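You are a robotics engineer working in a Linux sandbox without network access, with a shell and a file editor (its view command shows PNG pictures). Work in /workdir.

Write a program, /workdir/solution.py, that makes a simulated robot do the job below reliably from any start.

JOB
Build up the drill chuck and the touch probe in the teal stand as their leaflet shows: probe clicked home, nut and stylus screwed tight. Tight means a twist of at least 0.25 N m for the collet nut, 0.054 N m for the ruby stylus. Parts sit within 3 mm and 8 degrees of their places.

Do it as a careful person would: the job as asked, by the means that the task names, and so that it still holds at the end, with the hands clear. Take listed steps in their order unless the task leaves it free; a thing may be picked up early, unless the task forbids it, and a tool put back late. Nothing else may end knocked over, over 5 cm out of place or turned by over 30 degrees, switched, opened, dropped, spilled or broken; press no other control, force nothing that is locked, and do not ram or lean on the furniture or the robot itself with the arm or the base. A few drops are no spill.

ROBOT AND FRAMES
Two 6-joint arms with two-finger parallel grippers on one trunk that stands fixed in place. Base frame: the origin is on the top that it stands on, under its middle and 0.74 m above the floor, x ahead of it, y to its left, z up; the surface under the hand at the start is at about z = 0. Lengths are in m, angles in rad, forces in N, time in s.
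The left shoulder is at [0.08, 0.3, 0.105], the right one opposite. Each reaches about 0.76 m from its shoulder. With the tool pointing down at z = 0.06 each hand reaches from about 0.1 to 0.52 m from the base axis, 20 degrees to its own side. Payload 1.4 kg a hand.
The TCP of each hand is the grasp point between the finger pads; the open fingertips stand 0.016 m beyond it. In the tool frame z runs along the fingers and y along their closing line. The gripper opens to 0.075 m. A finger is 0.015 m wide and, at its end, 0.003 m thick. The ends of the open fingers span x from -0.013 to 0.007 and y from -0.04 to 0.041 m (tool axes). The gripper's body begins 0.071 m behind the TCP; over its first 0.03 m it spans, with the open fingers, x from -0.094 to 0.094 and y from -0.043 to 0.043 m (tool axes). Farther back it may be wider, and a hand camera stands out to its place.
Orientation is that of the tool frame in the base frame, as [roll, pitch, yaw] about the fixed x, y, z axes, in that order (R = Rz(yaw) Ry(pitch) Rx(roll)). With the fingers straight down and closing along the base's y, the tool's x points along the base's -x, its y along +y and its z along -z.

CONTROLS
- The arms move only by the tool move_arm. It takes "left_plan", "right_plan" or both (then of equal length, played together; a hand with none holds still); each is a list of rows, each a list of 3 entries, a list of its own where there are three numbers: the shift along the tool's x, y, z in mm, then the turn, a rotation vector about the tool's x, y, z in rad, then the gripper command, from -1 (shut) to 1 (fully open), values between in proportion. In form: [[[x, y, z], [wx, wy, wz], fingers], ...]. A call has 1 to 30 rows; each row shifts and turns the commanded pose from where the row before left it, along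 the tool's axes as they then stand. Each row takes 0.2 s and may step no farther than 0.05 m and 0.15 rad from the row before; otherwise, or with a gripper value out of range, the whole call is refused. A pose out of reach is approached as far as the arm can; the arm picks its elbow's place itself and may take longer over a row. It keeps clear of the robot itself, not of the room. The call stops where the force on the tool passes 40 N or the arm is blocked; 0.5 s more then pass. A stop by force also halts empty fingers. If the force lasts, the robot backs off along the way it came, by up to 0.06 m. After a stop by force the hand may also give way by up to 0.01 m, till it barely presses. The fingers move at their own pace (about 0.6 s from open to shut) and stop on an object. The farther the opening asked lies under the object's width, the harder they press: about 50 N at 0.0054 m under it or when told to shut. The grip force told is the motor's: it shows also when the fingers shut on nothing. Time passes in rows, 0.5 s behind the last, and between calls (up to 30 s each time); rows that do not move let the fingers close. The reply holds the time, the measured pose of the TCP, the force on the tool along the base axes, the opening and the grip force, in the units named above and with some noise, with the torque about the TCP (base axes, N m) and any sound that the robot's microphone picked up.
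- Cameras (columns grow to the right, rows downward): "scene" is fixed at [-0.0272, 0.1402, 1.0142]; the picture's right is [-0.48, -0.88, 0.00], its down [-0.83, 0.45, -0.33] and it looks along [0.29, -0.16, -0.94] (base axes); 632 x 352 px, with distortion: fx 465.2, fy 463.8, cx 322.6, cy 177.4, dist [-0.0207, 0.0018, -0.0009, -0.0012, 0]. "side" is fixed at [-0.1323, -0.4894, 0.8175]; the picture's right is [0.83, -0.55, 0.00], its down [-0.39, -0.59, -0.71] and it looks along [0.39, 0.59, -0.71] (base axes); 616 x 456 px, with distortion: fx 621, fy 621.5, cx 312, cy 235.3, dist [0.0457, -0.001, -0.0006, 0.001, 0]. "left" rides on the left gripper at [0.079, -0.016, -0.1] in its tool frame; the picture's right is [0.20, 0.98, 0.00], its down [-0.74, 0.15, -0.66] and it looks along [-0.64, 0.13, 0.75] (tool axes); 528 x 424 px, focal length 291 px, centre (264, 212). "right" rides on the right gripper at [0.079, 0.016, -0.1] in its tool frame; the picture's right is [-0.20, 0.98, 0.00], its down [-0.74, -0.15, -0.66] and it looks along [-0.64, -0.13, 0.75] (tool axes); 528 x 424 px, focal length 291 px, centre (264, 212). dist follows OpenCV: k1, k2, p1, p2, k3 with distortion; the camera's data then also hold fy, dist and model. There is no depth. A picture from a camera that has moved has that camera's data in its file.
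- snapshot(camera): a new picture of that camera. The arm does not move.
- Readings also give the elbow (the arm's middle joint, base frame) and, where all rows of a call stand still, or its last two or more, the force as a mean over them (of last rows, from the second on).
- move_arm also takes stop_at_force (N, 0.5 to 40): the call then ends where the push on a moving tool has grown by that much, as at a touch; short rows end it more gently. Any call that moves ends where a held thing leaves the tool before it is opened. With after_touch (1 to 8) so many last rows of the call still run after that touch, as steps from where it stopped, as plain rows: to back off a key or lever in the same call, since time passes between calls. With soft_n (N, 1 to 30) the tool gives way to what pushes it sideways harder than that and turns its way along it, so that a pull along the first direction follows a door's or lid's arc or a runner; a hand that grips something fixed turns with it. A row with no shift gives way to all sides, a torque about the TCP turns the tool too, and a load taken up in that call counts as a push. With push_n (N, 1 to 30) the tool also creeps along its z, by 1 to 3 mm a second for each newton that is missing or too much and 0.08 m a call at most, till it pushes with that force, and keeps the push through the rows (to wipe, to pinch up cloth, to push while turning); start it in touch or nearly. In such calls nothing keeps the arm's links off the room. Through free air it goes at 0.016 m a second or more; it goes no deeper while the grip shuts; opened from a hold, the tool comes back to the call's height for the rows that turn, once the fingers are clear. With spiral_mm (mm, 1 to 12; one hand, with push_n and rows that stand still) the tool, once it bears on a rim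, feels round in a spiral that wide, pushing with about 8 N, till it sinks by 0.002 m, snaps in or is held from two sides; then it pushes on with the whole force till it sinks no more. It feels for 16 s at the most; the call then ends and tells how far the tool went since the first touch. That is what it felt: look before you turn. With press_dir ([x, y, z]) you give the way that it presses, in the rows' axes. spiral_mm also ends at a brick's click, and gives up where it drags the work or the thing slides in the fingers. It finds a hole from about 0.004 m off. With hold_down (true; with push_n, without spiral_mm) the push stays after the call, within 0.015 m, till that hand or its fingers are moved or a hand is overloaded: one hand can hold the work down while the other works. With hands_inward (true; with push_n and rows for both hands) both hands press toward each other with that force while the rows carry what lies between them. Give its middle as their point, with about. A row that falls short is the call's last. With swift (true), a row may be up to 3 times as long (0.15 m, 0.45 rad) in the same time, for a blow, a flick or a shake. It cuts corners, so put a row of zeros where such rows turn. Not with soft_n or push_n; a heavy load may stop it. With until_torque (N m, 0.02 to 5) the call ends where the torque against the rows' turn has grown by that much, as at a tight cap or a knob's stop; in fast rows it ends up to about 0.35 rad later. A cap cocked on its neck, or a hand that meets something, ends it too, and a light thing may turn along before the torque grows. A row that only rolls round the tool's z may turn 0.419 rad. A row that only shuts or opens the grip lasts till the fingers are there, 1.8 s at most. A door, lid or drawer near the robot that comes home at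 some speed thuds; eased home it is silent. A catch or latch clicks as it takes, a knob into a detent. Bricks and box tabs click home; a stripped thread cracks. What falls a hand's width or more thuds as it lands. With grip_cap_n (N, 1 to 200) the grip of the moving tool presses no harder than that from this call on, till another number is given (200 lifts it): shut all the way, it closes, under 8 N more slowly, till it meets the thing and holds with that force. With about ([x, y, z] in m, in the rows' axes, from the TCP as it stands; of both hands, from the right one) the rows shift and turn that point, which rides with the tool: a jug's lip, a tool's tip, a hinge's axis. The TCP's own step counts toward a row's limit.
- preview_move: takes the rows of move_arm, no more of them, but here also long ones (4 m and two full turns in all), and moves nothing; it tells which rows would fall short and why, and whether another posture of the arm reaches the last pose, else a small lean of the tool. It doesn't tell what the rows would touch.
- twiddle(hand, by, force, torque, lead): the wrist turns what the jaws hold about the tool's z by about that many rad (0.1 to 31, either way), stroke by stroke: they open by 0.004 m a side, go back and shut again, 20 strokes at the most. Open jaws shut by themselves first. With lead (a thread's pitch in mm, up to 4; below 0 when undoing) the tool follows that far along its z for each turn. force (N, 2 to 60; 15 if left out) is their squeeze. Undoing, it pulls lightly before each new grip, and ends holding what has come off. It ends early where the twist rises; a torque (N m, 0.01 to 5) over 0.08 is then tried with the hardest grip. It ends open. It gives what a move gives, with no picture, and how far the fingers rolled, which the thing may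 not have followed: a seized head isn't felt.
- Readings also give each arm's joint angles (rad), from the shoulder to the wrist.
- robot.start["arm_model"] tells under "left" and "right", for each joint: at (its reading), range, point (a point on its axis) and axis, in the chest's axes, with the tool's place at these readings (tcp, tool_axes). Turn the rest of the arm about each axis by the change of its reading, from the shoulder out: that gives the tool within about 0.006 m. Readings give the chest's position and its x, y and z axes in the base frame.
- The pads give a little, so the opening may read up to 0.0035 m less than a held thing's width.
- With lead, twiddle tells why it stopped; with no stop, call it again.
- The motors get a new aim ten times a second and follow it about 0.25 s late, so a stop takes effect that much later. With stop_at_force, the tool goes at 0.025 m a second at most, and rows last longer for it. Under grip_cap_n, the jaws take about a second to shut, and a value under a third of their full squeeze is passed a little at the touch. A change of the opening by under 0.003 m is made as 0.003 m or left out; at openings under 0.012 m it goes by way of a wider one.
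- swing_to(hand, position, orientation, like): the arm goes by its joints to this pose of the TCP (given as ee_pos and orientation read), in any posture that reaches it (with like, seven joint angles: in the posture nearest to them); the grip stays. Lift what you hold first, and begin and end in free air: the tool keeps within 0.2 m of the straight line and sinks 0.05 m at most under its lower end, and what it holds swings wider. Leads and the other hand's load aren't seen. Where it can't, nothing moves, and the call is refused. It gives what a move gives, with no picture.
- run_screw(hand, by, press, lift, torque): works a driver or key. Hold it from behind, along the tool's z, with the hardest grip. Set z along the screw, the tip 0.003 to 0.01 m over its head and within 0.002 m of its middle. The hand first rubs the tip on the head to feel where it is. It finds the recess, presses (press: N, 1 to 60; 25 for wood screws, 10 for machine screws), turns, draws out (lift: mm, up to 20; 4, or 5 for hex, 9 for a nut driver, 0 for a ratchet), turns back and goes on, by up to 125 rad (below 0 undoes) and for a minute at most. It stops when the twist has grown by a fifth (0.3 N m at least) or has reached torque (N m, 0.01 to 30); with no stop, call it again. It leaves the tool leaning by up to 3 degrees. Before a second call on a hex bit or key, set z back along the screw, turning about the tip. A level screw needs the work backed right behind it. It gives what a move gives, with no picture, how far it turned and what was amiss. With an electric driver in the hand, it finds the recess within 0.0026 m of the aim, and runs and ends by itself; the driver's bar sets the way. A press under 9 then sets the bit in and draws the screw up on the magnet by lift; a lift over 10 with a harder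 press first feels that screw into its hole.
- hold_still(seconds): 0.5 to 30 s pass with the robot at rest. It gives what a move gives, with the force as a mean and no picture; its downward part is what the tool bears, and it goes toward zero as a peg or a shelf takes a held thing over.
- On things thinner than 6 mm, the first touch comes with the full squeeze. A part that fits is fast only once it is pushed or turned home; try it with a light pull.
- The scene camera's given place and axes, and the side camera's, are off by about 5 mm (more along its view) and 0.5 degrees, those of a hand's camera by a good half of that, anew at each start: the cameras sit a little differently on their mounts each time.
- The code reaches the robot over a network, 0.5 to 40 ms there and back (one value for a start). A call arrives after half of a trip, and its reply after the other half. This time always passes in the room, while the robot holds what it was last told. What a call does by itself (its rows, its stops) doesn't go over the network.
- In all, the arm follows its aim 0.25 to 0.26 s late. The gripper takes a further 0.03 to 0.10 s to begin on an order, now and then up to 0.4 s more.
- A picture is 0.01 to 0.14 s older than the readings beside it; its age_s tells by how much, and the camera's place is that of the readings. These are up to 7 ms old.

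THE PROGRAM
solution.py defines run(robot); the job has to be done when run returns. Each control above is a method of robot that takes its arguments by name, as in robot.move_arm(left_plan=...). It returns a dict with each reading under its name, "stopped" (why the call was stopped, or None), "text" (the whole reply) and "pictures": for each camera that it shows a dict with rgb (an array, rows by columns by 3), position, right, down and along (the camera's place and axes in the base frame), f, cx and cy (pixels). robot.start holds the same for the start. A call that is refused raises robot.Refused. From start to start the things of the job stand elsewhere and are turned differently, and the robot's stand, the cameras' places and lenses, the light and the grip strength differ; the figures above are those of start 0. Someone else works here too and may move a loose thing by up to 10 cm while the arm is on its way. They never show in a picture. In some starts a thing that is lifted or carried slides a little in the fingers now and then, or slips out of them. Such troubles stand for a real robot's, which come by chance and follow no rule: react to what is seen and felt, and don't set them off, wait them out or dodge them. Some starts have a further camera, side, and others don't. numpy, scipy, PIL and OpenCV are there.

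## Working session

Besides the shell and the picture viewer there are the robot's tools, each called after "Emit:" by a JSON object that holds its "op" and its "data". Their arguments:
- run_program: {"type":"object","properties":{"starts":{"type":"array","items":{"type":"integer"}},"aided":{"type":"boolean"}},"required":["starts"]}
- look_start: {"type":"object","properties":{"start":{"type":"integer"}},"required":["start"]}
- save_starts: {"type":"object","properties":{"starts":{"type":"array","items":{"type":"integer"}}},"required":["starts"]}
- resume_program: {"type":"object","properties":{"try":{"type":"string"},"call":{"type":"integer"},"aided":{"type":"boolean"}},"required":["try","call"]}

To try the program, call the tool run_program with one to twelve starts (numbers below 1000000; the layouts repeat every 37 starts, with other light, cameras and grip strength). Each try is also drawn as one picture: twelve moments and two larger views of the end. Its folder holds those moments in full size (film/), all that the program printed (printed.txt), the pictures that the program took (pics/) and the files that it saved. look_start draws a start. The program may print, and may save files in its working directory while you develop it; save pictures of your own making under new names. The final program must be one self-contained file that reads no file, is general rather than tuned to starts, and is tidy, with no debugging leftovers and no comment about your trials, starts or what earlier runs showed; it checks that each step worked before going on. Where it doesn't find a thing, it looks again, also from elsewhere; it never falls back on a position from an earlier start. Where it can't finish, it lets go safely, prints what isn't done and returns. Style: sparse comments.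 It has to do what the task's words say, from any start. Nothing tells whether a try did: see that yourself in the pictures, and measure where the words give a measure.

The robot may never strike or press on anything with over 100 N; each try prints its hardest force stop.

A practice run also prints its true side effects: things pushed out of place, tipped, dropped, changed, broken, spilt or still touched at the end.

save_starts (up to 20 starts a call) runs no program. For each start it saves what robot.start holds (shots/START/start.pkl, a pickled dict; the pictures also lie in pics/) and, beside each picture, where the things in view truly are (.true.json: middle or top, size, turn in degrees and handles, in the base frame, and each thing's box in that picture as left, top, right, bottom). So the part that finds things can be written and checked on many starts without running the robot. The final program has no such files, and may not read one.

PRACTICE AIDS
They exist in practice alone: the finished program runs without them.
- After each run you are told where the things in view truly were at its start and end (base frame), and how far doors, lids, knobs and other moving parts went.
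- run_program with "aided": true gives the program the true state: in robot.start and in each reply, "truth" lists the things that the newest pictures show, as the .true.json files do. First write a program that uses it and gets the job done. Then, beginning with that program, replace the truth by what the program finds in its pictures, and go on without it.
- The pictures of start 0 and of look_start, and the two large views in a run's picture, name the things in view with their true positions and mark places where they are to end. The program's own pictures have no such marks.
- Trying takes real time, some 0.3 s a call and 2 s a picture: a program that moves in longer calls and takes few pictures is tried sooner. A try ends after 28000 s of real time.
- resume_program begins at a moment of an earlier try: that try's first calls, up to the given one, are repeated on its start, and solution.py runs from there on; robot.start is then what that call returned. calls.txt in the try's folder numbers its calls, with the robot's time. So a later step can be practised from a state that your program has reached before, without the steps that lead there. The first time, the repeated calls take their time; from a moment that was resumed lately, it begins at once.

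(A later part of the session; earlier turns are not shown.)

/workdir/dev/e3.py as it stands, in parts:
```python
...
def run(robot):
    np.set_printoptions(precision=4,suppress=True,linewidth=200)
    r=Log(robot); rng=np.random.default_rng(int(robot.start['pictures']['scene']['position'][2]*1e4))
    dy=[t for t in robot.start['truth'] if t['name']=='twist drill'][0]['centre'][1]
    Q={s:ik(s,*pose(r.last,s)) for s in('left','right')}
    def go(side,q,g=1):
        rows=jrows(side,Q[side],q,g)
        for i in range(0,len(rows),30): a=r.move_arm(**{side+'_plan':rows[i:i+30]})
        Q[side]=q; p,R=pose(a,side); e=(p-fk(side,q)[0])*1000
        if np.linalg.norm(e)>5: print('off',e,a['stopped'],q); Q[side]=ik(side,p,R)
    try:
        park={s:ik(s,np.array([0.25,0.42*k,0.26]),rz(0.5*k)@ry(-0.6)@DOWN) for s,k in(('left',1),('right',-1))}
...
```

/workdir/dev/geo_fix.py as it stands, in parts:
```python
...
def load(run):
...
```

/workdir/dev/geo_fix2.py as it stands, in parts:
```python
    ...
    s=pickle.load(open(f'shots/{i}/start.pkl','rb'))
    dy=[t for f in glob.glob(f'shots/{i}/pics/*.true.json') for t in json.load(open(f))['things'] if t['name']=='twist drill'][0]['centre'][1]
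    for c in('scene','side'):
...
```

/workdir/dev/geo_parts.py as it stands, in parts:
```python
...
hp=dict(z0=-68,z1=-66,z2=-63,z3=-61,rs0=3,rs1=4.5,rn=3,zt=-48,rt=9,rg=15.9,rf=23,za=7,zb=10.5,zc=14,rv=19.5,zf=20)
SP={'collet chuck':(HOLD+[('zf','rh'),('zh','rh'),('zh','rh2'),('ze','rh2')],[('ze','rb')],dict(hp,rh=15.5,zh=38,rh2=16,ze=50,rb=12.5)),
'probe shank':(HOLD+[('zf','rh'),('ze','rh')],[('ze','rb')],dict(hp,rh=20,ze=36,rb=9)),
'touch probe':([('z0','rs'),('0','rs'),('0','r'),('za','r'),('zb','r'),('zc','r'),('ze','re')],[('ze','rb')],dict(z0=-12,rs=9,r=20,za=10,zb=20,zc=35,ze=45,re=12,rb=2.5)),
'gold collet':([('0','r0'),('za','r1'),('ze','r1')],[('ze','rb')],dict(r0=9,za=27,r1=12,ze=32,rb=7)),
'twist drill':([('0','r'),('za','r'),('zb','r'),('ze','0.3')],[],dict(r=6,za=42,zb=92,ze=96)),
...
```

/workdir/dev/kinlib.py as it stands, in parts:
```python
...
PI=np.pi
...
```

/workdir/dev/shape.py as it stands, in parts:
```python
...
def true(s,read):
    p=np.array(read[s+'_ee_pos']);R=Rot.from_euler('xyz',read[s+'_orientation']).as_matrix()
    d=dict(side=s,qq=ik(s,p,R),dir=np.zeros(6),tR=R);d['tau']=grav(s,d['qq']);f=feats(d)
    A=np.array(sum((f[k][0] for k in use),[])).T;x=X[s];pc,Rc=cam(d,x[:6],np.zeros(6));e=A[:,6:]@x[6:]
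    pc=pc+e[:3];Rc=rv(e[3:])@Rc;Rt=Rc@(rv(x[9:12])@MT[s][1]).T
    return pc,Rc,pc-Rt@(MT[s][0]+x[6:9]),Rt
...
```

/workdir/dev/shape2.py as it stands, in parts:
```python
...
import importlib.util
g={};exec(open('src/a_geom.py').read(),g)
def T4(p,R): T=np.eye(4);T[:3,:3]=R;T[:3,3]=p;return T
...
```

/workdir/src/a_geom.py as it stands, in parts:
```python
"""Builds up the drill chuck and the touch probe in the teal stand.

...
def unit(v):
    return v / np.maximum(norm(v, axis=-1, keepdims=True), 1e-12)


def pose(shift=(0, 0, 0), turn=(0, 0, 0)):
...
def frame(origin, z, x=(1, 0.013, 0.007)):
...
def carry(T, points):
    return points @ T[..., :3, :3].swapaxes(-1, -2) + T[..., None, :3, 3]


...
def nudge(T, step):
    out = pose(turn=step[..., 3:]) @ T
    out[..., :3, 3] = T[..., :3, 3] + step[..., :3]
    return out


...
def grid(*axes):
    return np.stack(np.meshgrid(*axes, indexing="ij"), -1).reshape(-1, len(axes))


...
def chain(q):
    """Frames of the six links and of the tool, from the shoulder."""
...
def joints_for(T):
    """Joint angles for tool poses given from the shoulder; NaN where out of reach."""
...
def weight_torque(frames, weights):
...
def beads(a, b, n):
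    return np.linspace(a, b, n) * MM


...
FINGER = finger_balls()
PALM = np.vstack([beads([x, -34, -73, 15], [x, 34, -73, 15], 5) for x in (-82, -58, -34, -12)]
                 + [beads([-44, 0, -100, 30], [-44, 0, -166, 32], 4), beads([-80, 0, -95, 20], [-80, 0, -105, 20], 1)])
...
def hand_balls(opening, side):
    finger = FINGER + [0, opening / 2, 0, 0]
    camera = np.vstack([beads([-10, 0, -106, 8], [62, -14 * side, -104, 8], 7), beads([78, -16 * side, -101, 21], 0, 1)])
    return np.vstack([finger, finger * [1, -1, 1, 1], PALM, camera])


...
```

View /workdir/tmp/m.png

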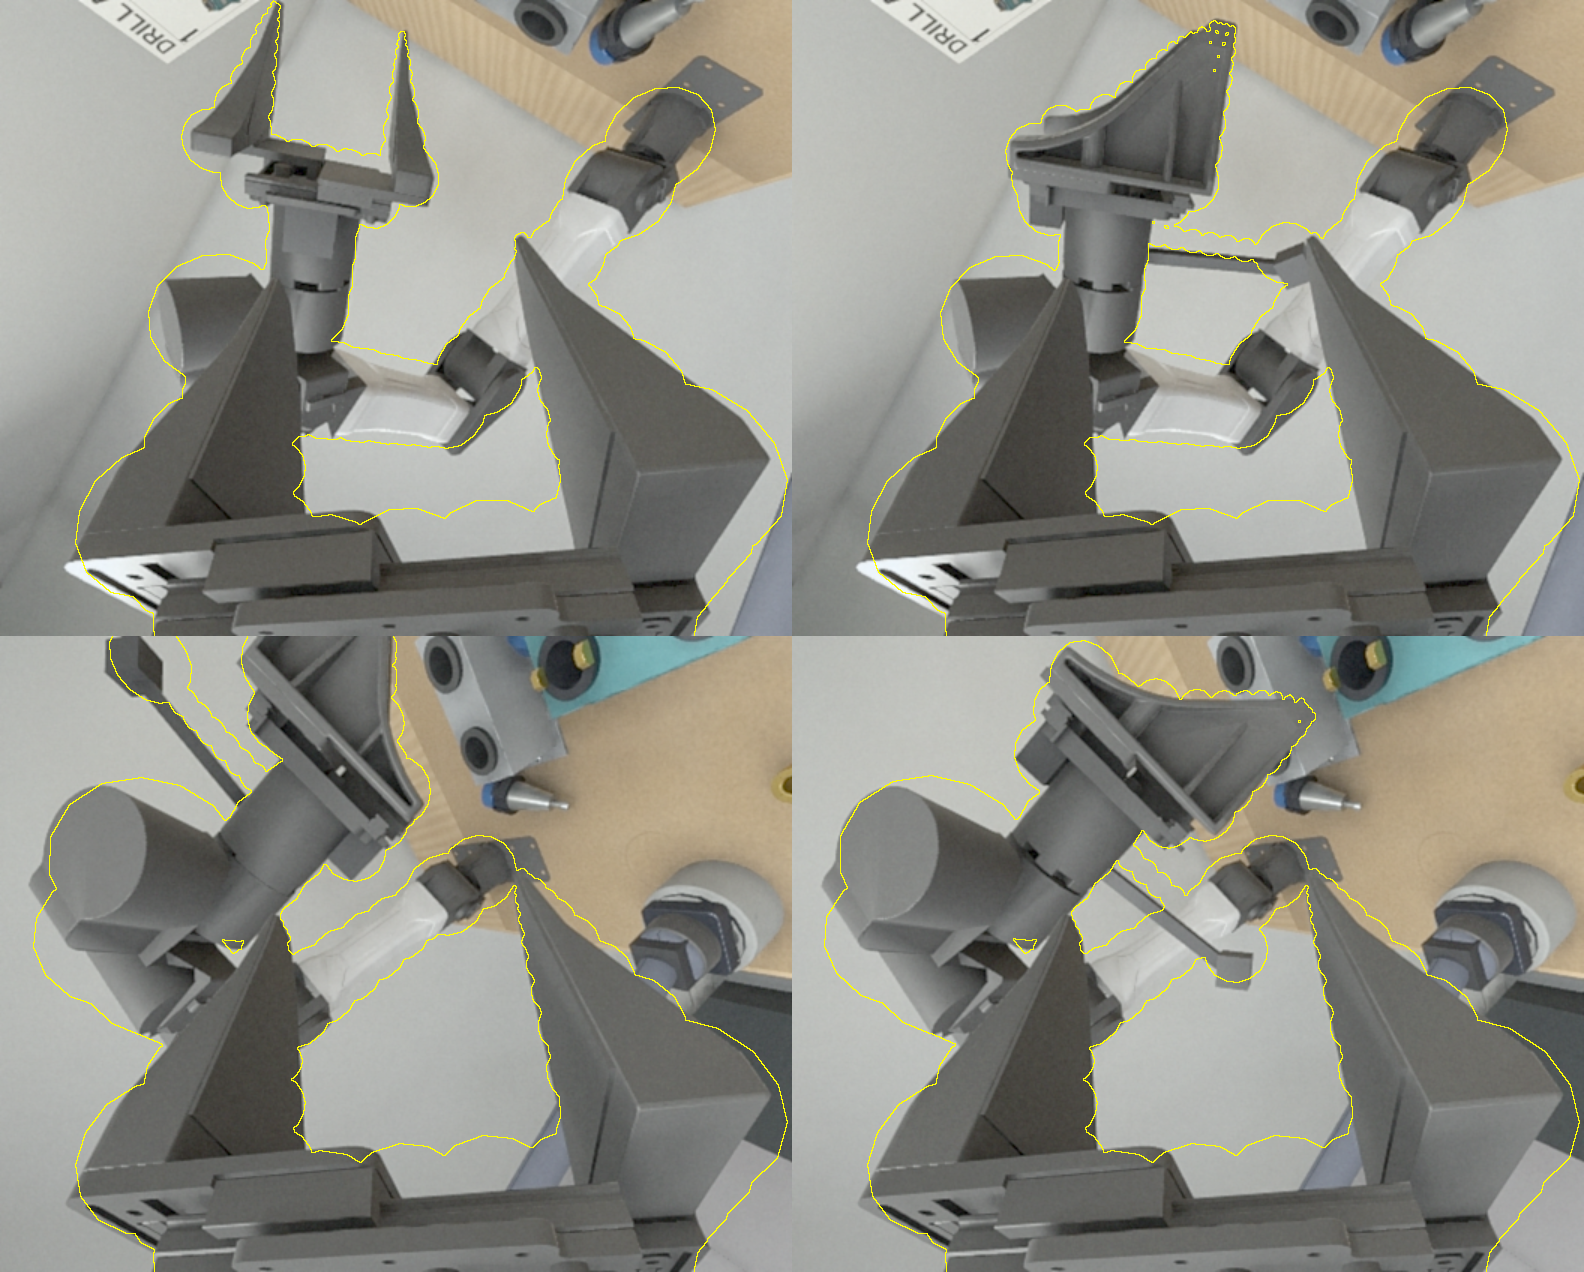

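```bash
cd /workdir; python - <<'E'
import re
s=open('src/a_geom.py').read()
s=s.replace("beads([-10, 0, -106, 8], [62, -14 * side, -104, 8], 7), beads([78, -16 * side, -101, 21], 0, 1)","beads([-10, 0, -120, 9], [66, -15 * side, -114, 9], 7), beads([84, -17 * side, -108, 21], 0, 1)")
s=s.replace("PALM = np.vstack([beads([x, -34, -73, 15], [x, 34, -73, 15], 5) for x in (-82, -58, -34, -12)]","PALM = np.vstack([beads([x, -34, z, 15], [x, 34, z, 15], 5) for x, z in ((-82, -74), (-58, -74), (-34, -77), (-12, -80))]")
open('src/a_geom.py','w').write(s)
import pickle,numpy as np,json,glob
np.set_printoptions(precision=3,suppress=True)
L={}
for i in range(37):
    T={}
    for f in glob.glob(f'shots/{i}/pics/*.true.json'):
        j=json.load(open(f)); j=j if isinstance(j,list) else j.get('things',j)
        for t in j:
            T[(t['name'],tuple(t['centre']))]=t
    L[i]=list(T.values())
pickle.dump(L,open('dev/layouts.pkl','wb'))
print(L[0][0]);
names={}
for i,T in L.items():
    d=[t for t in T if t['name']=='twist drill']
    if not d: print(i,'no drill');continue
    dy=d[0]['centre'][1]
    for t in T:
        if t['name'] not in('collet chuck','probe shank','touch probe','gold collet'):
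            c=np.array(t['centre'])-[.257,dy+.2105,0];names.setdefault((t['name'],round(c[1]/.35) if t['name'] in('leaflet','aluminium billet','fixed jaw','sliding jaw') else 0),[]).append(np.r_[c,t['size'],t['yaw']])
for k,v in names.items(): v=np.array(v);print(k,len(v),v.min(0),v.max(0))
E
```

```text
{'name': 'collet chuck', 'centre': [0.347, 0.047, 0.022], 'size': [0.043, 0.046, 0.118], 'yaw': 165.0, 'tilt': 90, 'foot_top_z': [0.0, 0.043]}
('twist drill', 0) 37 [ -0.058  -0.21    0.052   0.012   0.012   0.096 -90.   ] [ -0.058  -0.21    0.052   0.012   0.012   0.096 -90.   ]
('collet nut', 0) 37 [  -0.012   -0.167    0.032    0.041    0.041    0.023 -108.   ] [  0.02   -0.145   0.032   0.041   0.041   0.023 -77.   ]
('ruby stylus', 0) 37 [  0.004  -0.21    0.047   0.014   0.014   0.065 -90.   ] [  0.004  -0.21    0.047   0.014   0.014   0.065 -90.   ]
('aluminium billet', -1) 37 [ 0.044 -0.371  0.018  0.045  0.07   0.035 -2.   ] [ 0.044 -0.37   0.018  0.045  0.07   0.035 -2.   ]
('brass wedge', 0) 37 [  0.046  -0.289   0.016   0.028   0.05    0.032 -87.   ] [  0.046  -0.289   0.016   0.028   0.05    0.032 -87.   ]
('leaflet', -2) 37 [  0.257  -0.55    0.133   0.42    0.193   0.265 -90.   ] [  0.257  -0.55    0.133   0.42    0.193   0.265 -90.   ]
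('fixed jaw', -1) 36 [ -0.047  -0.373   0.011   0.036   0.07    0.022 -92.   ] [ -0.047  -0.372   0.011   0.036   0.07    0.022 -92.   ]
('sliding jaw', -1) 37 [ -0.047  -0.308   0.011   0.025   0.07    0.022 -92.   ] [ -0.047  -0.308   0.011   0.025   0.07    0.022 -92.   ]
('leaflet', 0) 37 [  0.236  -0.081   0.133   0.42    0.193   0.265 -96.   ] [  0.291   0.108   0.133   0.42    0.193   0.265 -81.   ]
('aluminium billet', -2) 29 [ 0.044 -0.731  0.018  0.045  0.07   0.035  2.   ] [ 0.044 -0.73   0.018  0.045  0.07   0.035  2.   ]
('fixed jaw', -2) 23 [-0.047 -0.729  0.011  0.036  0.07   0.022 92.   ] [-0.047 -0.728  0.011  0.036  0.07   0.022 92.   ]
('sliding jaw', -2) 3 [-0.047 -0.792  0.011  0.025  0.07   0.022 92.   ] [-0.047 -0.792  0.011  0.025  0.07   0.022 92.   ]
```

```bash
cd /workdir; cat > src/b_model.py <<'E'


# ---------------------------------------------------------------- the things

def line(a, b, n):
    """Edge samples: rows of place and direction."""
    a, b = np.array(a, float), np.array(b, float)
    return np.hstack([a + (b - a) * ((np.arange(n) + 0.5) / n)[:, None], np.tile(unit(b - a), (n, 1))])


def circle(x, y, z, r, n):
    a = (np.arange(n) + 0.5) * 2 * PI / n
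    return np.column_stack([x + r * np.cos(a), y + r * np.sin(a), z + 0 * a, -np.sin(a), np.cos(a), 0 * a])


def outline(corners, pitch):
    corners = np.array(corners, float)
    return np.vstack([line(a, b, max(3, int(norm(b - a) / pitch))) for a, b in zip(corners, np.roll(corners, -1, 0))])


class Solid:
    """Boxes (low corner, high corner) and upright cones (x, y, z0, z1, r0, r1) at a pose T."""

    def __init__(self, boxes=(), cones=(), T=None, edges=None):
        self.boxes = np.reshape(boxes, (-1, 2, 3)) * MM
        self.cones = np.reshape(cones, (-1, 6)) * MM
        self.T = np.eye(4) if T is None else T
        self.own_edges = None if edges is None else edges * [MM, MM, MM, 1, 1, 1]
        corners = [self.boxes.reshape(-1, 3)]
        for x, y, z0, z1, r0, r1 in self.cones:
            r = max(r0, r1)
            corners.append([[x - r, y - r, z0], [x + r, y + r, z1]])
        corners = np.vstack(corners)
        self.bounds = corners.min(0), corners.max(0)

    def edges(self, eye):
        return self.own_edges

    def distance(self, points, near=0.08):
        p = carry(inv(self.T), points)
        low, high = self.bounds
        out = norm(np.maximum(np.abs(p - (low + high) / 2) - (high - low) / 2, 0), axis=-1)
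        close = out < near
        p, best = p[close], np.inf
        for low, high in self.boxes:
            d = np.abs(p - (low + high) / 2) - (high - low) / 2
            best = np.minimum(best, norm(np.maximum(d, 0), axis=-1) + np.minimum(d.max(-1), 0))
        for x, y, z0, z1, r0, r1 in self.cones:
            side = np.hypot(p[:, 0] - x, p[:, 1] - y) - np.interp(p[:, 2], [z0, z1], [r0, r1])
            end = np.maximum(z0 - p[:, 2], p[:, 2] - z1)
            best = np.minimum(best, np.hypot(np.maximum(side, 0), np.maximum(end, 0)) + np.minimum(np.maximum(side, end), 0))
        out[close] = best
        return out

    def hides(self, points, eye, skin=3e-4):
        back = inv(self.T)
        p = carry(back, points)
        d = carry(back, eye[None]) - p
        d = np.where(np.abs(d) < 1e-9, 1e-9, d)

        def crosses(low, high):
            a, b = (low - p) / d, (high - p) / d
            return np.maximum(np.minimum(a, b).max(1), 0) < np.minimum(np.maximum(a, b).min(1), 1)

        close = crosses(*self.bounds)
        p, d = p[close], d[close]
        hit = np.zeros(len(p), bool)
        for low, high in self.boxes if len(p) else ():
            hit |= crosses(low + skin, high - skin)
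        for x, y, z0, z1, r0, r1 in self.cones if len(p) else ():
            a, b = (z0 + skin - p[:, 2]) / d[:, 2], (z1 - skin - p[:, 2]) / d[:, 2]
            t0, t1 = np.maximum(np.minimum(a, b), 0), np.minimum(np.maximum(a, b), 1)
            slope = (r1 - r0) / (z1 - z0)
            u, v, r, dr = p[:, 0] - x, p[:, 1] - y, r0 - skin + slope * (p[:, 2] - z0), slope * d[:, 2]
            A, B, C = d[:, 0] ** 2 + d[:, 1] ** 2 - dr * dr, u * d[:, 0] + v * d[:, 1] - r * dr, u * u + v * v - r * r
            t = np.array([t0, t1, np.clip(-B / np.maximum(A, 1e-12), t0, t1)])
            hit |= (t0 < t1) & (((A * t + 2 * B) * t + C).min(0) < 0)
        close[close] = hit
        return close


SOCKET_Y, SOCKET_TOP, KEY_HEIGHT = 0.0472, 0.080, 0.010
PLATE = np.array([5.2, -180.8, 90, 55, 19.7])


def make_stands():
    """The teal stand with the grey stand and the plate that are screwed down beside it."""
    edges, boxes, cones = [], [], []

    def block(x, y, dx, dy, z0, z1, pitch=7):
        corners = [(x - dx, y - dy), (x + dx, y - dy), (x + dx, y + dy), (x - dx, y + dy)]
        boxes.append([(*corners[0], z0), (*corners[2], z1)])
        edges.append(outline([(*c, z1) for c in corners], pitch))
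        edges.append(outline([(*c, z0) for c in corners], 2 * pitch))
        edges.extend(line((*c, z0), (*c, z1), 8) for c in corners if z1 - z0 > 30)

    def ring(x, y, z0, z1, bore):
        cones.append((x, y, z0, z1, 24, 24))
        edges.extend([circle(x, y, z1, 24, 24), circle(x, y, z0, 24, 24), circle(x, y, z1, bore, 20)])

    block(0, 0, 32, 80, 7, 72)
    block(0, 0, 41.2, 94.5, 0, 7, 9)
    block(10, 175.8, 75, 30.2, 4.5, 71.7)
    block(10, 175.8, 88, 36, 0, 4.5, 11)
    block(*PLATE[:4], 0, PLATE[4])
    for k in (-1, 1):
        y = k * SOCKET_Y / MM
        ring(0, y, 72, 80, 16)
        ring(10 + k * 42.2, 175.8, 71.7, 78, 16.5)
        boxes.extend([(-8, y + j - 5.5, 79), (8, y + j + 5.5, 90)] for j in (-21.5, 21.5))
        edges.append(outline([(-32, y + a, 44.3 + b) for a, b in ((-22.2, -8.4), (22.2, -8.4), (22.2, 8.4), (-22.2, 8.4))], 6))
    edges.extend([circle(-58, -150.7, PLATE[4], 11.4, 12), circle(66.5, -180.8, PLATE[4], 10.5, 12)])
    return Solid(boxes, cones, edges=np.vstack(edges))


STEEL, DARK, BLUE, GOLD, RUBY, MAT, TEAL, ANY = range(8)
HOLDER = [(-68.4, 3, STEEL), (-66.5, 4.7, STEEL), (-62.4, 4.7, STEEL), (-61, 3, STEEL), (-48.3, 3, STEEL), (-48.3, 8.7, STEEL),
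          (0, 15.9, DARK), (0, 23, DARK), (7.3, 23, DARK), (11, 19.3, DARK), (15, 23, DARK), (20, 23, DARK)]
# Turned profiles as (z, radius, material up to the next point), the bore at the top, and the mass.
PROFILES = {
    "chuck": (HOLDER + [(20, 15.5, STEEL), (37, 15.5, STEEL), (50, 15.8, STEEL)], 12.3, 0.35),
    "shank": (HOLDER + [(20, 20, BLUE), (36, 20, BLUE)], 10, 0.35),
    "probe": ([(-12, 10, STEEL), (0, 10, STEEL), (0, 20, STEEL), (8.5, 20, DARK), (18, 20, BLUE), (34.5, 20, BLUE),
               (45, 10.8, BLUE)], 3, 0.15),
    "collet": ([(0, 9, GOLD), (25, 12.2, GOLD), (32, 12.2, GOLD)], 6.5, 0.05),
    "drill": ([(0, 6, STEEL), (44, 6, DARK), (92, 6, ANY), (96, 0.5, ANY)], 0, 0.05),
    "nut": ([(0, 20.5, DARK), (16.3, 20.5, DARK), (23, 17, ANY)], 8.2, 0.1),
    "stylus": ([(-6, 2, STEEL), (0, 2, STEEL), (0, 7, STEEL), (12, 7, STEEL), (12, 2, STEEL), (51.5, 2, RUBY),
                (53, 3.5, RUBY), (55, 4, RUBY), (57, 3.5, RUBY), (59, 1, RUBY)], 0, 0.01),
}


class Part(Solid):
    def __init__(self, name):
        rows, bore, self.mass = PROFILES[name]
        super().__init__(cones=[(0, 0, a[0], b[0], a[1], b[1]) for a, b in zip(rows, rows[1:]) if b[0] > a[0]])
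        self.name, self.bore = name, bore * MM
        self.z, self.r = np.array(rows)[:, :2].T * MM
        self.material = np.array(rows)[:, 2].astype(int)
        self.balls = np.vstack([[(0, 0, z, r) for z, r in zip(np.linspace(z0, z1, n), np.linspace(r0, r1, n))]
                                for _, _, z0, z1, r0, r1 in self.cones for n in [int((z1 - z0) / 0.008) + 2]])
        self.T = None

    def edges(self, eye):
        """Creases, and the outline as seen from eye (in the part's frame)."""
        rings = [(z, r) for z, r in zip(self.z, self.r) if r > 0.005] + [(self.z[-1], self.bore)] * (self.bore > 0)
        edges = [circle(0, 0, z, r, int(12 + r / 0.0012)) for z, r in rings]
        for _, _, z0, z1, r0, r1 in self.cones:
            c = (r0 + (r1 - r0) * (eye[2] - z0) / (z1 - z0)) / max(np.hypot(eye[0], eye[1]), 1e-6)
            for a in np.arctan2(eye[1], eye[0]) + np.arccos(c) * np.array([-1, 1]) if abs(c) < 1 else ():
                way = np.array([np.cos(a), np.sin(a), 0])
                edges.append(line(r0 * way + z0 * Z, r1 * way + z1 * Z, int((z1 - z0) / 0.0025) + 1))
        return np.vstack(edges)
E
cat > src/c_view.py <<'E'


# ---------------------------------------------------------------- pictures

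def placed(T, edges):
    return np.hstack([carry(T, edges[:, :3]), edges[:, 3:] @ T[:3, :3].T])


def soft_weight(error, scale):
    return 1 / (1 + (error / scale) ** 2) ** 2


class View:
    """One picture with its camera's pose T and the robot's balls that may hide things in it."""

    def __init__(self, picture, T=None):
        self.rgb = np.asarray(picture["rgb"])
        self.image = cv2.GaussianBlur(self.rgb.astype(np.float32), (0, 0), 0.6)
        self.T = frame(picture["position"], picture["along"], picture["right"]) if T is None else T
        self.focal = np.array([picture["f"], picture.get("fy", picture["f"])])
        self.centre = np.array([picture["cx"], picture["cy"]]) - 0.5
        self.distortion = picture.get("dist")
        self.size = np.array(self.rgb.shape[1::-1])
        self.robot_depth = np.full(self.rgb.shape[:2], 9, np.float32)

    @property
    def eye(self):
        return self.T[:3, 3]

    def depth(self, points):
        return (points - self.eye) @ self.T[:3, 2]

    def project(self, points):
        c = (points - self.eye) @ self.T[:3, :3]
        x = np.clip(c[..., :2] / np.maximum(c[..., 2:], 1e-3), -9, 9)
        if self.distortion is not None:
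            k1, k2, p1, p2, k3 = self.distortion
            r2 = np.minimum((x * x).sum(-1, keepdims=True), 2)
            x = x * (1 + r2 * (k1 + r2 * (k2 + r2 * k3))) + 2 * x[..., :1] * x[..., 1:] * [p1, p2] + (r2 + 2 * x * x) * [p2, p1]
        return x * self.focal + self.centre

    def block_out(self, balls):
        balls = balls[self.depth(balls[:, :3]) > 1.2 * balls[:, 3]]
        balls = balls[np.argsort(-self.depth(balls[:, :3]))]
        rims = carry(frame(balls[:, :3], balls[:, :3] - self.eye), circle(0, 0, 0, 1.05, 12)[:, :3])
        rims = balls[:, None, :3] + (rims - balls[:, None, :3]) * balls[:, None, 3:]
        for rim, depth in zip(self.project(rims), self.depth(balls[:, :3])):
            cv2.fillConvexPoly(self.robot_depth, np.rint(rim).astype(np.int32), float(depth))
        self.robot_depth = cv2.erode(self.robot_depth, np.ones((7, 7)))

    def sample(self, layer, pixels):
        i = np.rint(np.clip(pixels, 0, self.size - 1)).astype(int)
        return layer[i[..., 1], i[..., 0]]

    def sees(self, points, solids):
        pixels, depth = self.project(points), self.depth(points)
        seen = (pixels > 3).all(-1) & (pixels < self.size - 4).all(-1) & (depth > 0.03) & (points[:, 2] > -0.001)
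        seen &= self.sample(self.robot_depth, pixels) > depth + 0.012
        for solid in solids:
            seen[seen] = ~solid.hides(points[seen], self.eye)
        return seen

    def edges_of(self, solid, solids):
        edges = placed(solid.T, solid.edges(carry(inv(solid.T), self.eye[None])[0]))
        return edges[self.sees(edges[:, :3], [solid] + [s for s in solids if s is not solid])]

    def crossings(self, edges):
        """Pixels of edge samples, their normals, and how many pixels a shift moves them along those."""
        points = edges[:, :3]
        pixels = self.project(points)
        slopes = np.stack([self.project(points + 1e-5 * axis) - pixels for axis in (X, Y, Z)], -1) / 1e-5
        along = unit((slopes @ edges[:, 3:, None])[..., 0])
        normals = along[:, ::-1] * [-1, 1]
        return pixels, normals, (normals[:, None] @ slopes)[:, 0]

    def offsets(self, pixels, normals, reach):
        """Distance along each normal to the likeliest colour step, and a weight for it."""
        s = np.arange(-reach - 1.5, reach + 1.6, 0.5)
        profile = 0
        for k in (-1.2, 0, 1.2):
            at = ((pixels + k * normals[:, ::-1] * [1, -1])[:, None] + s[:, None] * normals[:, None]).astype(np.float32)
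            profile = profile + cv2.remap(self.image, at[..., 0], at[..., 1], cv2.INTER_CUBIC, borderMode=cv2.BORDER_REPLICATE) / 3
        step = norm(profile[:, 2:] - profile[:, :-2], axis=2)
        s, middle = s[2:-2], step[:, 1:-1]
        score = (middle >= step[:, :-2]) * (middle > step[:, 2:]) * np.sqrt(middle) * np.exp(-(s / reach) ** 2)
        i, j = np.arange(len(pixels)), score.argmax(1)
        a, b, c = step[i, j], step[i, j + 1], step[i, j + 2]
        weight = (score[i, j] > 0) * np.clip((b - 3) / 9, 0, 1)
        return (weight > 0) * (s[j] + 0.25 * (a - c) / np.minimum(a - 2 * b + c, -1e-6)), weight

    def edge_maps(self, blur):
        """How much each pixel looks like an edge, for eight directions of its normal."""
        gx, gy = cv2.Sobel(self.image, -1, 1, 0) / 8, cv2.Sobel(self.image, -1, 0, 1) / 8
        maps = []
        for a in np.arange(8, dtype=np.float32) * np.float32(PI / 8):
            c, s = np.cos(a), np.sin(a)
            m = np.maximum(norm(gx * c + gy * s, axis=2) - 1.5 * norm(gy * c - gx * s, axis=2) - 1, 0)
            m = m / (m + 4) * (self.robot_depth > 8)
            maps.append(cv2.GaussianBlur(m, (0, 0), blur) - 0.7 * cv2.GaussianBlur(m, (0, 0), 4 * blur))
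        return np.array(maps)

    def edge_score(self, maps, edges, poses):
        pixels = self.project(carry(poses, edges[:, :3]))
        along = self.project(carry(poses, edges[:, :3] + MM * edges[:, 3:])) - pixels
        way = np.rint(np.arctan2(along[..., 0], -along[..., 1]) / (PI / 8)).astype(int) % 8
        i = np.rint(np.clip(pixels, 0, self.size - 1)).astype(int)
        return (maps[way, i[..., 1], i[..., 0]] * (np.abs(i - pixels) < 1).all(-1)).mean(-1)

    def aim_at(self, edges, reach=48):
        """Turns the camera's pose so that the edges lie roughly where the picture has them."""
        pad = reach + 100
        maps = np.pad(self.edge_maps(1.5), ((0, 0), (pad, pad), (pad, pad)))
        start, best = self.T, (-np.inf, None)
        for roll, forward in grid(np.arange(-0.12, 0.121, 0.02), [-0.012, 0, 0.012]):
            self.T = start @ pose(forward * Z, roll * Z)
            pixels, normals, _ = self.crossings(edges)
            ways = np.rint(np.arctan2(normals[:, 1], normals[:, 0]) / (PI / 8)).astype(int) % 8
            corners = np.rint(np.clip(pixels, -99, self.size + 98)).astype(int) + pad - reach
            total = sum(maps[w, y:y + 2 * reach + 1:2, x:x + 2 * reach + 1:2] for w, (x, y) in zip(ways, corners))
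            if total.max() > best[0]:
                best = total.max(), pixels + np.array(np.unravel_index(total.argmax(), total.shape))[::-1] * 2 - reach
        self.T = start
        for _ in range(3):
            now = self.project(edges[:, :3])
            slopes = []
            for step in 1e-5 * np.eye(6):
                self.T = nudge(self.T, step)
                slopes.append((self.project(edges[:, :3]) - now).ravel() / 1e-5)
                self.T = nudge(self.T, -step)
            J = np.transpose(slopes)
            self.T = nudge(self.T, np.linalg.solve(J.T @ J + np.diag([1e6] * 3 + [400] * 3), J.T @ (best[1] - now).ravel()))


def solve_edges(J, offset, weight, reach, prior, pull):
    """Robust step that brings edge samples onto the picture's edges; also its information and the share that fits."""
    step = np.zeros(J.shape[1])
    for _ in range(6):
        w = 2 * weight * soft_weight(offset - J @ step, max(reach / 4, 0.6))
        information = J.T @ (J * w[:, None])
        step = np.linalg.solve(information + prior, J.T @ (w * offset) + prior @ pull)
    return step, information, (weight > 0.3) & (np.abs(offset - J @ step) < 1)


def place_camera(view, stands, solids, expected, spread, reaches):
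    """Fits the camera's pose to the stands' edges. Returns their information and which of them fit."""
    information, fits = np.zeros((6, 6)), np.zeros(0, bool)
    for reach in reaches:
        edges = view.edges_of(stands, solids)
        if len(edges) < 25:
            return np.zeros((6, 6)), np.zeros(0, bool)
        pixels, normals, slopes = view.crossings(edges)
        J = -np.hstack([slopes, np.cross(edges[:, :3] - view.eye, slopes)])
        step, information, fits = solve_edges(J, *view.offsets(pixels, normals, reach), reach, inv(spread), gap(view.T, expected))
        view.T = nudge(view.T, step)
    return information, fits


def fit_solid(solid, views, solids, spread, reaches=(5, 3, 2, 2), pivot=0.0):
    """Fits a thing's pose to its edges; spread is the doubt in its pose, about the point pivot on its axis.

    Returns the share of the edge samples that fit, their number, and the doubt that remains.
    """
    shift = pose(pivot * Z)
    expected = solid.T @ shift
    for reach in reaches:
        T, rows = solid.T @ shift, []
        for view in views:
            edges = view.edges_of(solid, solids)
            if len(edges):
                pixels, normals, slopes = view.crossings(edges)
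                rows.append(np.column_stack([slopes, np.cross(edges[:, :3] - T[:3, 3], slopes), *view.offsets(pixels, normals, reach)]))
        if not rows:
            return 0.0, 0, spread
        rows = np.vstack(rows)
        step, information, fits = solve_edges(rows[:, :6], rows[:, 6], rows[:, 7], reach, inv(spread), gap(T, expected))
        solid.T = nudge(T, step) @ inv(shift)
    return fits.mean(), len(fits), inv(information + inv(spread))
E
cat > dev/lib.py <<'E'
import sys,glob,pickle,json,time,os
for f in sorted(glob.glob('/workdir/src/[a-z]_*.py')): exec(compile(open(f).read(),f,'exec'))
np.set_printoptions(precision=4,suppress=True,linewidth=200)
LAY=pickle.load(open('/workdir/dev/layouts.pkl','rb'))
def origin(start): return np.array([.257,[t for t in LAY[start%37] if t['name']=='twist drill'][0]['centre'][1]+.2105,0])
def draw(v,pts=(),sc=2,col=(0,0,255),im=None,gamma=.8):
    if im is None: im=cv2.resize((255*(v.rgb[...,::-1]/255)**gamma).astype(np.uint8),None,fx=sc,fy=sc,interpolation=cv2.INTER_CUBIC)
    if len(pts):
        for x,y in v.project(np.asarray(pts)[:,:3]): cv2.circle(im,(int(round(((x+.5)*sc-.5)*16)),int(round(((y+.5)*sc-.5)*16))),14,col,-1,cv2.LINE_AA,4)
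    return im
def mont(ims,cols,name='/workdir/tmp/m.png'):
    h=max(i.shape[0] for i in ims);w=max(i.shape[1] for i in ims)
    ims=[cv2.copyMakeBorder(i,0,h-i.shape[0],0,w-i.shape[1],cv2.BORDER_CONSTANT) for i in ims]
    while len(ims)%cols: ims.append(ims[0]*0)
    cv2.imwrite(name,np.vstack([np.hstack(ims[r:r+cols]) for r in range(0,len(ims),cols)]))
def shot(i): return pickle.load(open(f'/workdir/shots/{i}/start.pkl','rb'))
E
cat > dev/leaf.py <<'E'
from lib import *
ims=[]
for i,c in((1,'scene'),(4,'scene'),(0,'side'),(15,'scene')):
    s=shot(i);v=View(s['pictures'][c]);t=[t for t in LAY[i] if t['name']=='leaflet'];t=max(t,key=lambda t:t['centre'][1])
    T=pose(t['centre'],np.radians(t['yaw']+90)*Z);h=np.array([.193,.42,.265])/2
    E=np.vstack([outline([(-1,-1,-1),(-1,1,-1),(1,1,-1),(1,-1,-1)],.05),outline([(-1,-1,1),(-1,1,1),(1,1,1),(1,-1,1)],.05)])[:,:3]*h
    im=draw(v,carry(T,E),1.4);ims.append(im[:520])
mont(ims,2)
E
cd dev; python leaf.py
```

```text
(no output)
```

View /workdir/tmp/m.png

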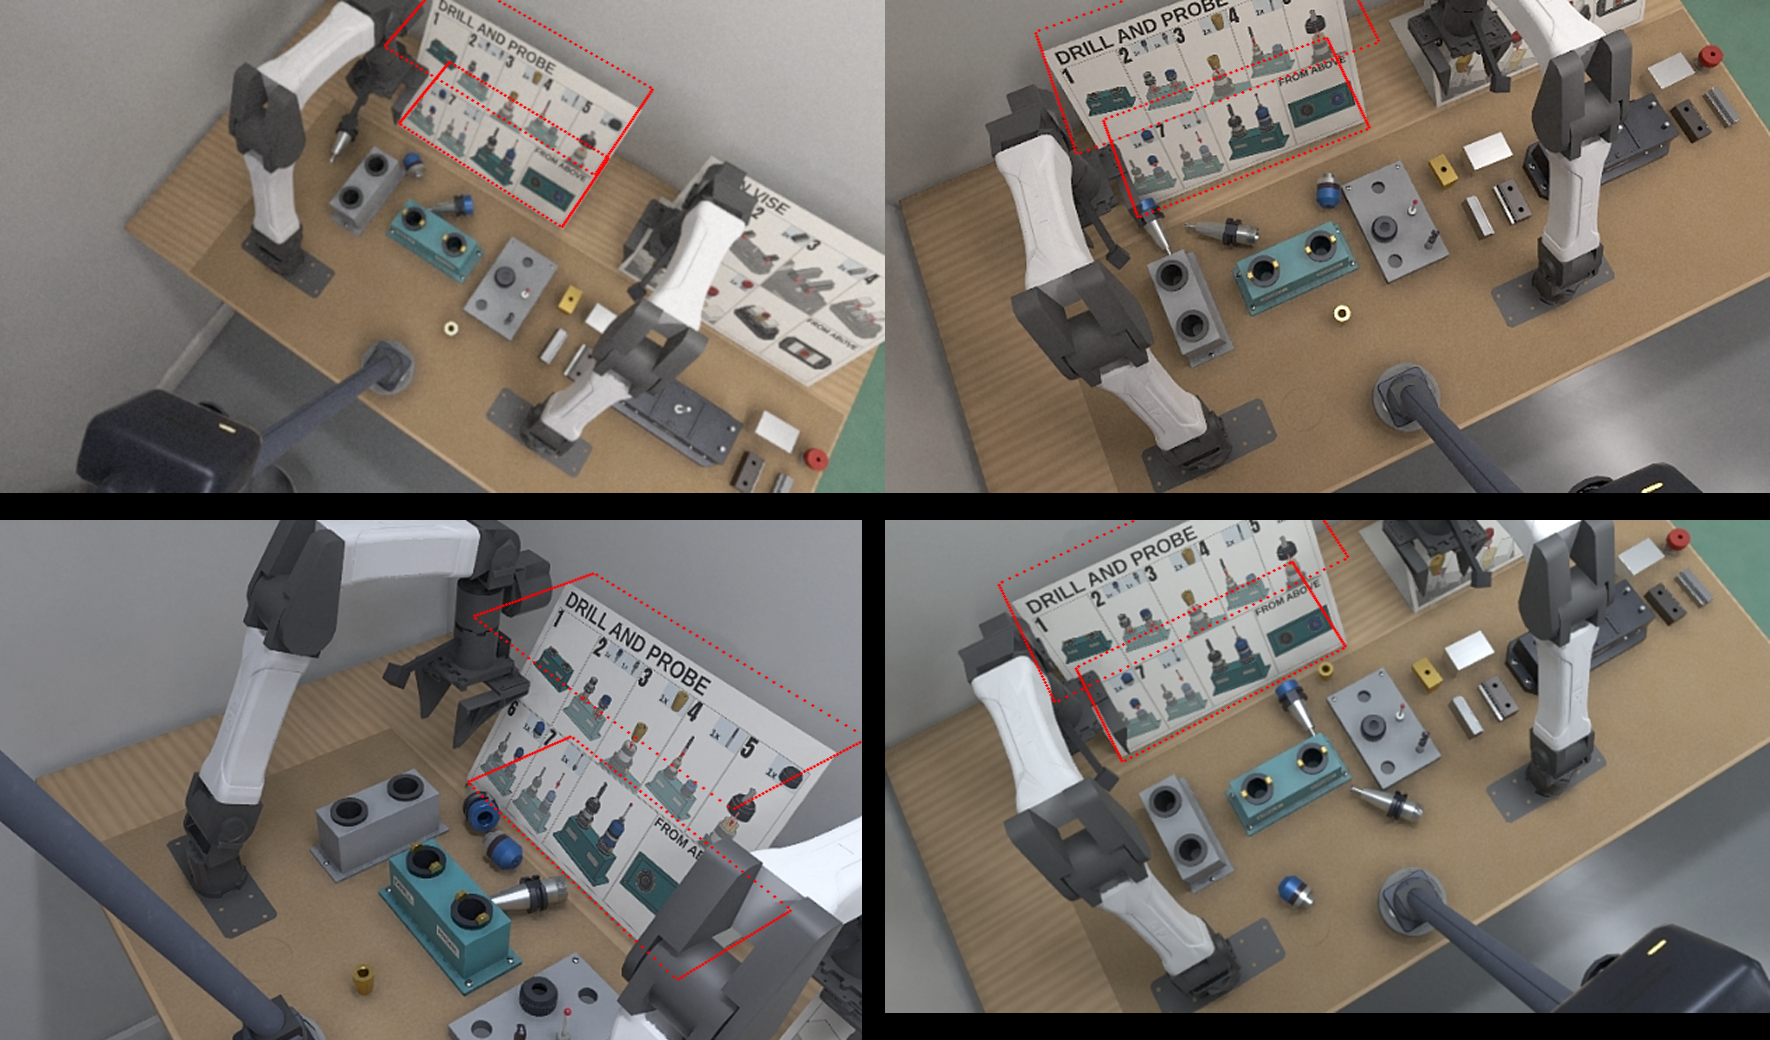

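```bash
cd /workdir/dev; cat > ortho0.py <<'E'
from lib import *
ims=[]
for i,z in((1,0),(1,-.74),(10,0),(22,0),(22,-.74),(7,0)):
    s=shot(i);v=View(s['pictures']['scene']);o=origin(i)
    x=np.arange(.7,-.6,-.003);y=np.arange(.9,-.8,-.003);P=np.c_[grid(x,y),np.full(len(x)*len(y),z)]+o
    u=v.project(P).reshape(len(x),len(y),2).astype(np.float32);im=cv2.remap(v.rgb[...,::-1].copy(),u[...,0],u[...,1],1)
    for t in np.arange(-.6,.9,.1):
        a=int((.9-t)/.003);im[::5,a]=(0,255,255);cv2.putText(im,'%.1f'%t,(a-10,10),0,.35,(0,0,255))
        a=int((.7-t)/.003)
        if 0<a<len(x): im[a,::5]=(0,255,255);cv2.putText(im,'%.1f'%t,(0,a),0,.35,(0,0,255))
    ims.append(im)
mont(ims,3)
print([round(origin(i)[1],2) for i in range(37)])
E
python ortho0.py
```

```text
[np.float64(0.07), np.float64(0.07), np.float64(0.07), np.float64(0.07), np.float64(0.07), np.float64(0.17), np.float64(0.17), np.float64(0.02), np.float64(-0.03), np.float64(-0.03), np.float64(0.07), np.float64(0.07), np.float64(0.07), np.float64(0.27), np.float64(0.37), np.float64(0.07), np.float64(0.37), np.float64(0.07), np.float64(0.27), np.float64(0.02), np.float64(0.07), np.float64(0.07), np.float64(0.07), np.float64(0.12), np.float64(0.02), np.float64(0.07), np.float64(-0.03), np.float64(0.02), np.float64(-0.03), np.float64(0.07), np.float64(0.07), np.float64(-0.03), np.float64(0.07), np.float64(-0.03), np.float64(0.17), np.float64(0.07), np.float64(0.07)]
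```

View /workdir/tmp/m.png

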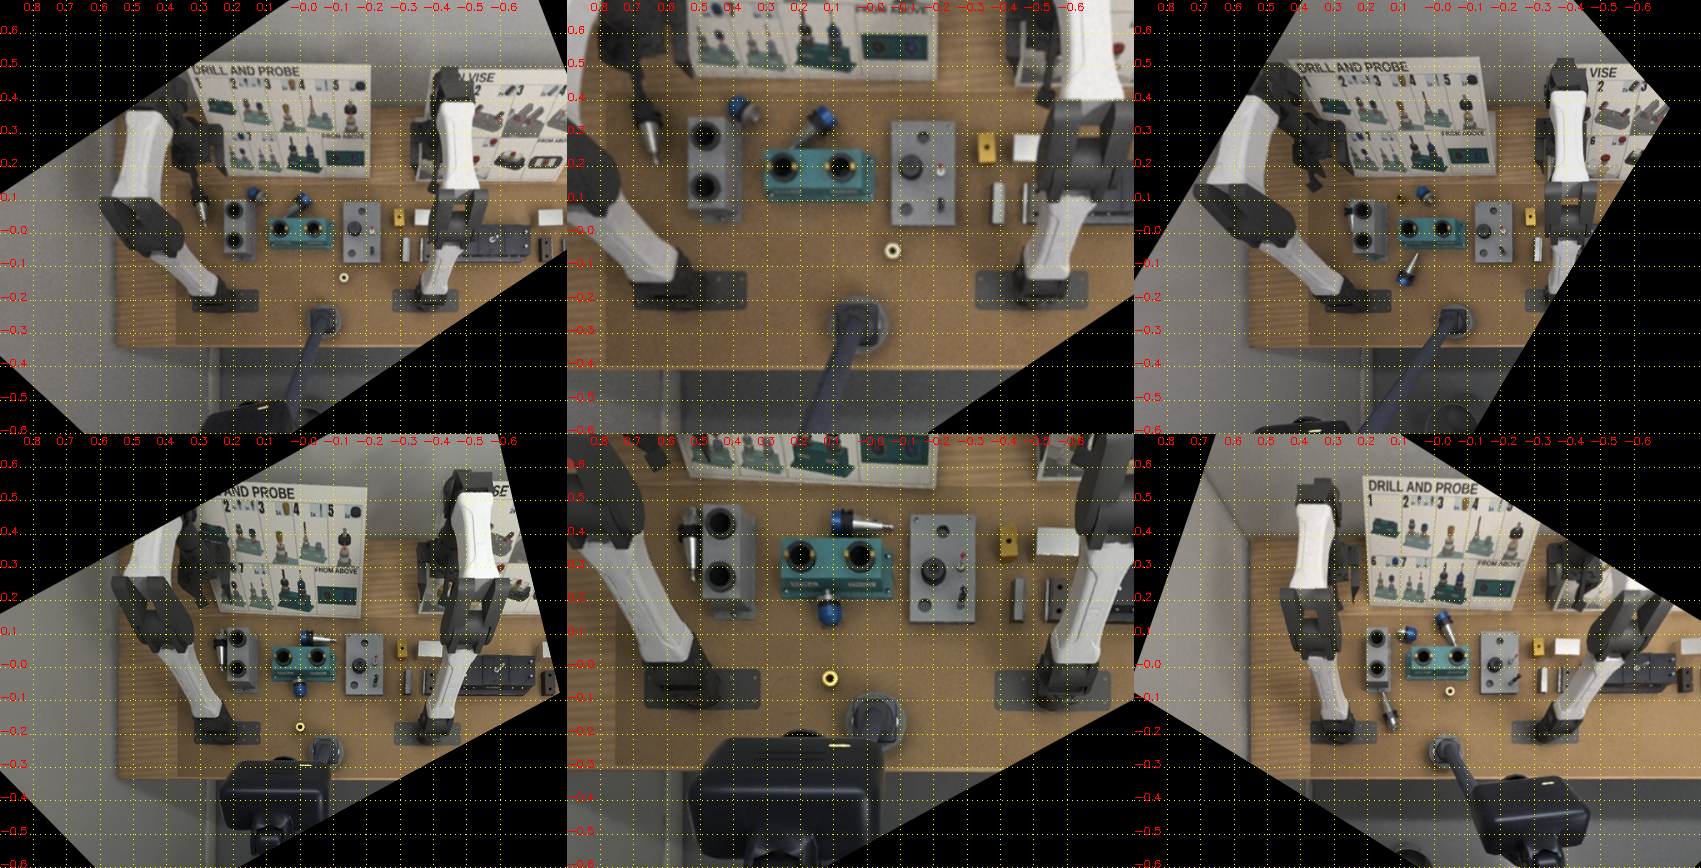

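```bash
cd /workdir/dev; cat > dead.py <<'E'
from lib import *
def rd(r,s): T=np.eye(4);T[:3,3]=r[s+'_ee_pos'];T[:3,:3]=Rotation.from_euler('xyz',r[s+'_orientation']).as_matrix();return T
for run in('006_start0','006_start7','006_start9'):
  L=pickle.load(open(f'../runs/{run}/log.pkl','rb'))
  for s,k in(('left',1),('right',-1)):
    B=inv(pose([.06,.3*k,.105]));C=rd(L[0][2],s);rows=[];qp=joints_for(B@C)
    for n,a,r in L[1:]:
        if n=='move_arm' and s+'_plan' in a:
            qp=joints_for(B@C)
            for t,w,g in a[s+'_plan']: C=C@pose(np.array(t)/1000,w)
            q=joints_for(B@C);last=True;e0=joints_for(B@rd(r,s))-q
            if r['stopped']: print(r['stopped'])
        if n=='hold_still' and last is not None and 'q' in dir() and s+'_plan' in prev:
            rows.append((q-qp,joints_for(B@rd(r,s))-q,e0,weight_torque(chain(q),LINK_MASS)))
        prev=a
    d,e,e0,tau=np.array(rows).transpose(1,0,2);out=[]
    for j in range(6):
        ok=np.abs(d[:,j])>.08;A=np.c_[np.sign(d[ok,j]),np.ones(ok.sum()),tau[ok,j]];x=np.linalg.lstsq(A,e[ok,j],rcond=None)[0]
        out.append('%5.1f %5.1f %5.1f (%.1f)'%(*(x*1000),1000*np.std(e[ok,j]-A@x)))
    print(run[-6:],s[0],len(d),' | '.join(out))
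print(L[5][2]['text'])
E
python dead.py
```

```text
start0 l 50  -3.2  -2.4   0.0 (3.1) |  -5.5  -1.3   0.6 (3.4) |  -4.1   4.8  -1.8 (4.5) |  -3.1   0.2   4.8 (4.5) |  -5.1   0.6   8.5 (3.0) |  -4.3   3.7  -0.0 (3.6)
start0 r 30  -1.7   1.9   0.0 (3.7) |  -4.3  -0.2   0.2 (3.8) |  -3.2  18.1  -3.9 (4.7) |  -3.7  -4.4   6.9 (4.1) |  -6.3  -2.9 -15.8 (5.5) |  -3.2   0.1  -0.0 (3.8)
start7 l 50  -0.4   4.3   0.0 (6.3) |  -4.4   0.1  -0.3 (4.3) |  -3.5  12.7  -3.3 (4.4) |  -6.3  -0.3   9.5 (3.9) |  -3.6  -3.9  -2.9 (4.3) |  -3.7  -3.7  -0.0 (5.6)
start7 r 30  -2.1  -0.6   0.0 (3.3) |  -7.3  -7.6   1.2 (4.4) |  -4.8  40.1  -9.8 (6.8) |  -4.4   2.1  15.0 (4.5) |  -4.3   0.7  16.0 (2.3) |  -3.5   1.8  -0.0 (3.8)
start9 l 50  -1.8   0.2   0.0 (2.4) |  -5.6   0.4   0.1 (2.8) |  -4.8  19.2  -3.8 (4.9) |  -5.1  -5.1   5.5 (3.8) |  -5.0   0.8  -3.7 (2.6) |  -4.8  -0.0  -0.0 (2.8)
start9 r 30  -3.7   0.7   0.0 (7.0) |  -3.8   1.1   0.4 (2.9) |  -0.9  36.7  -9.2 (3.9) |  -3.7   0.2  -7.1 (4.0) |  -3.2   0.8  22.6 (3.9) |  -1.8  -1.0  -0.0 (7.6)
taken
```

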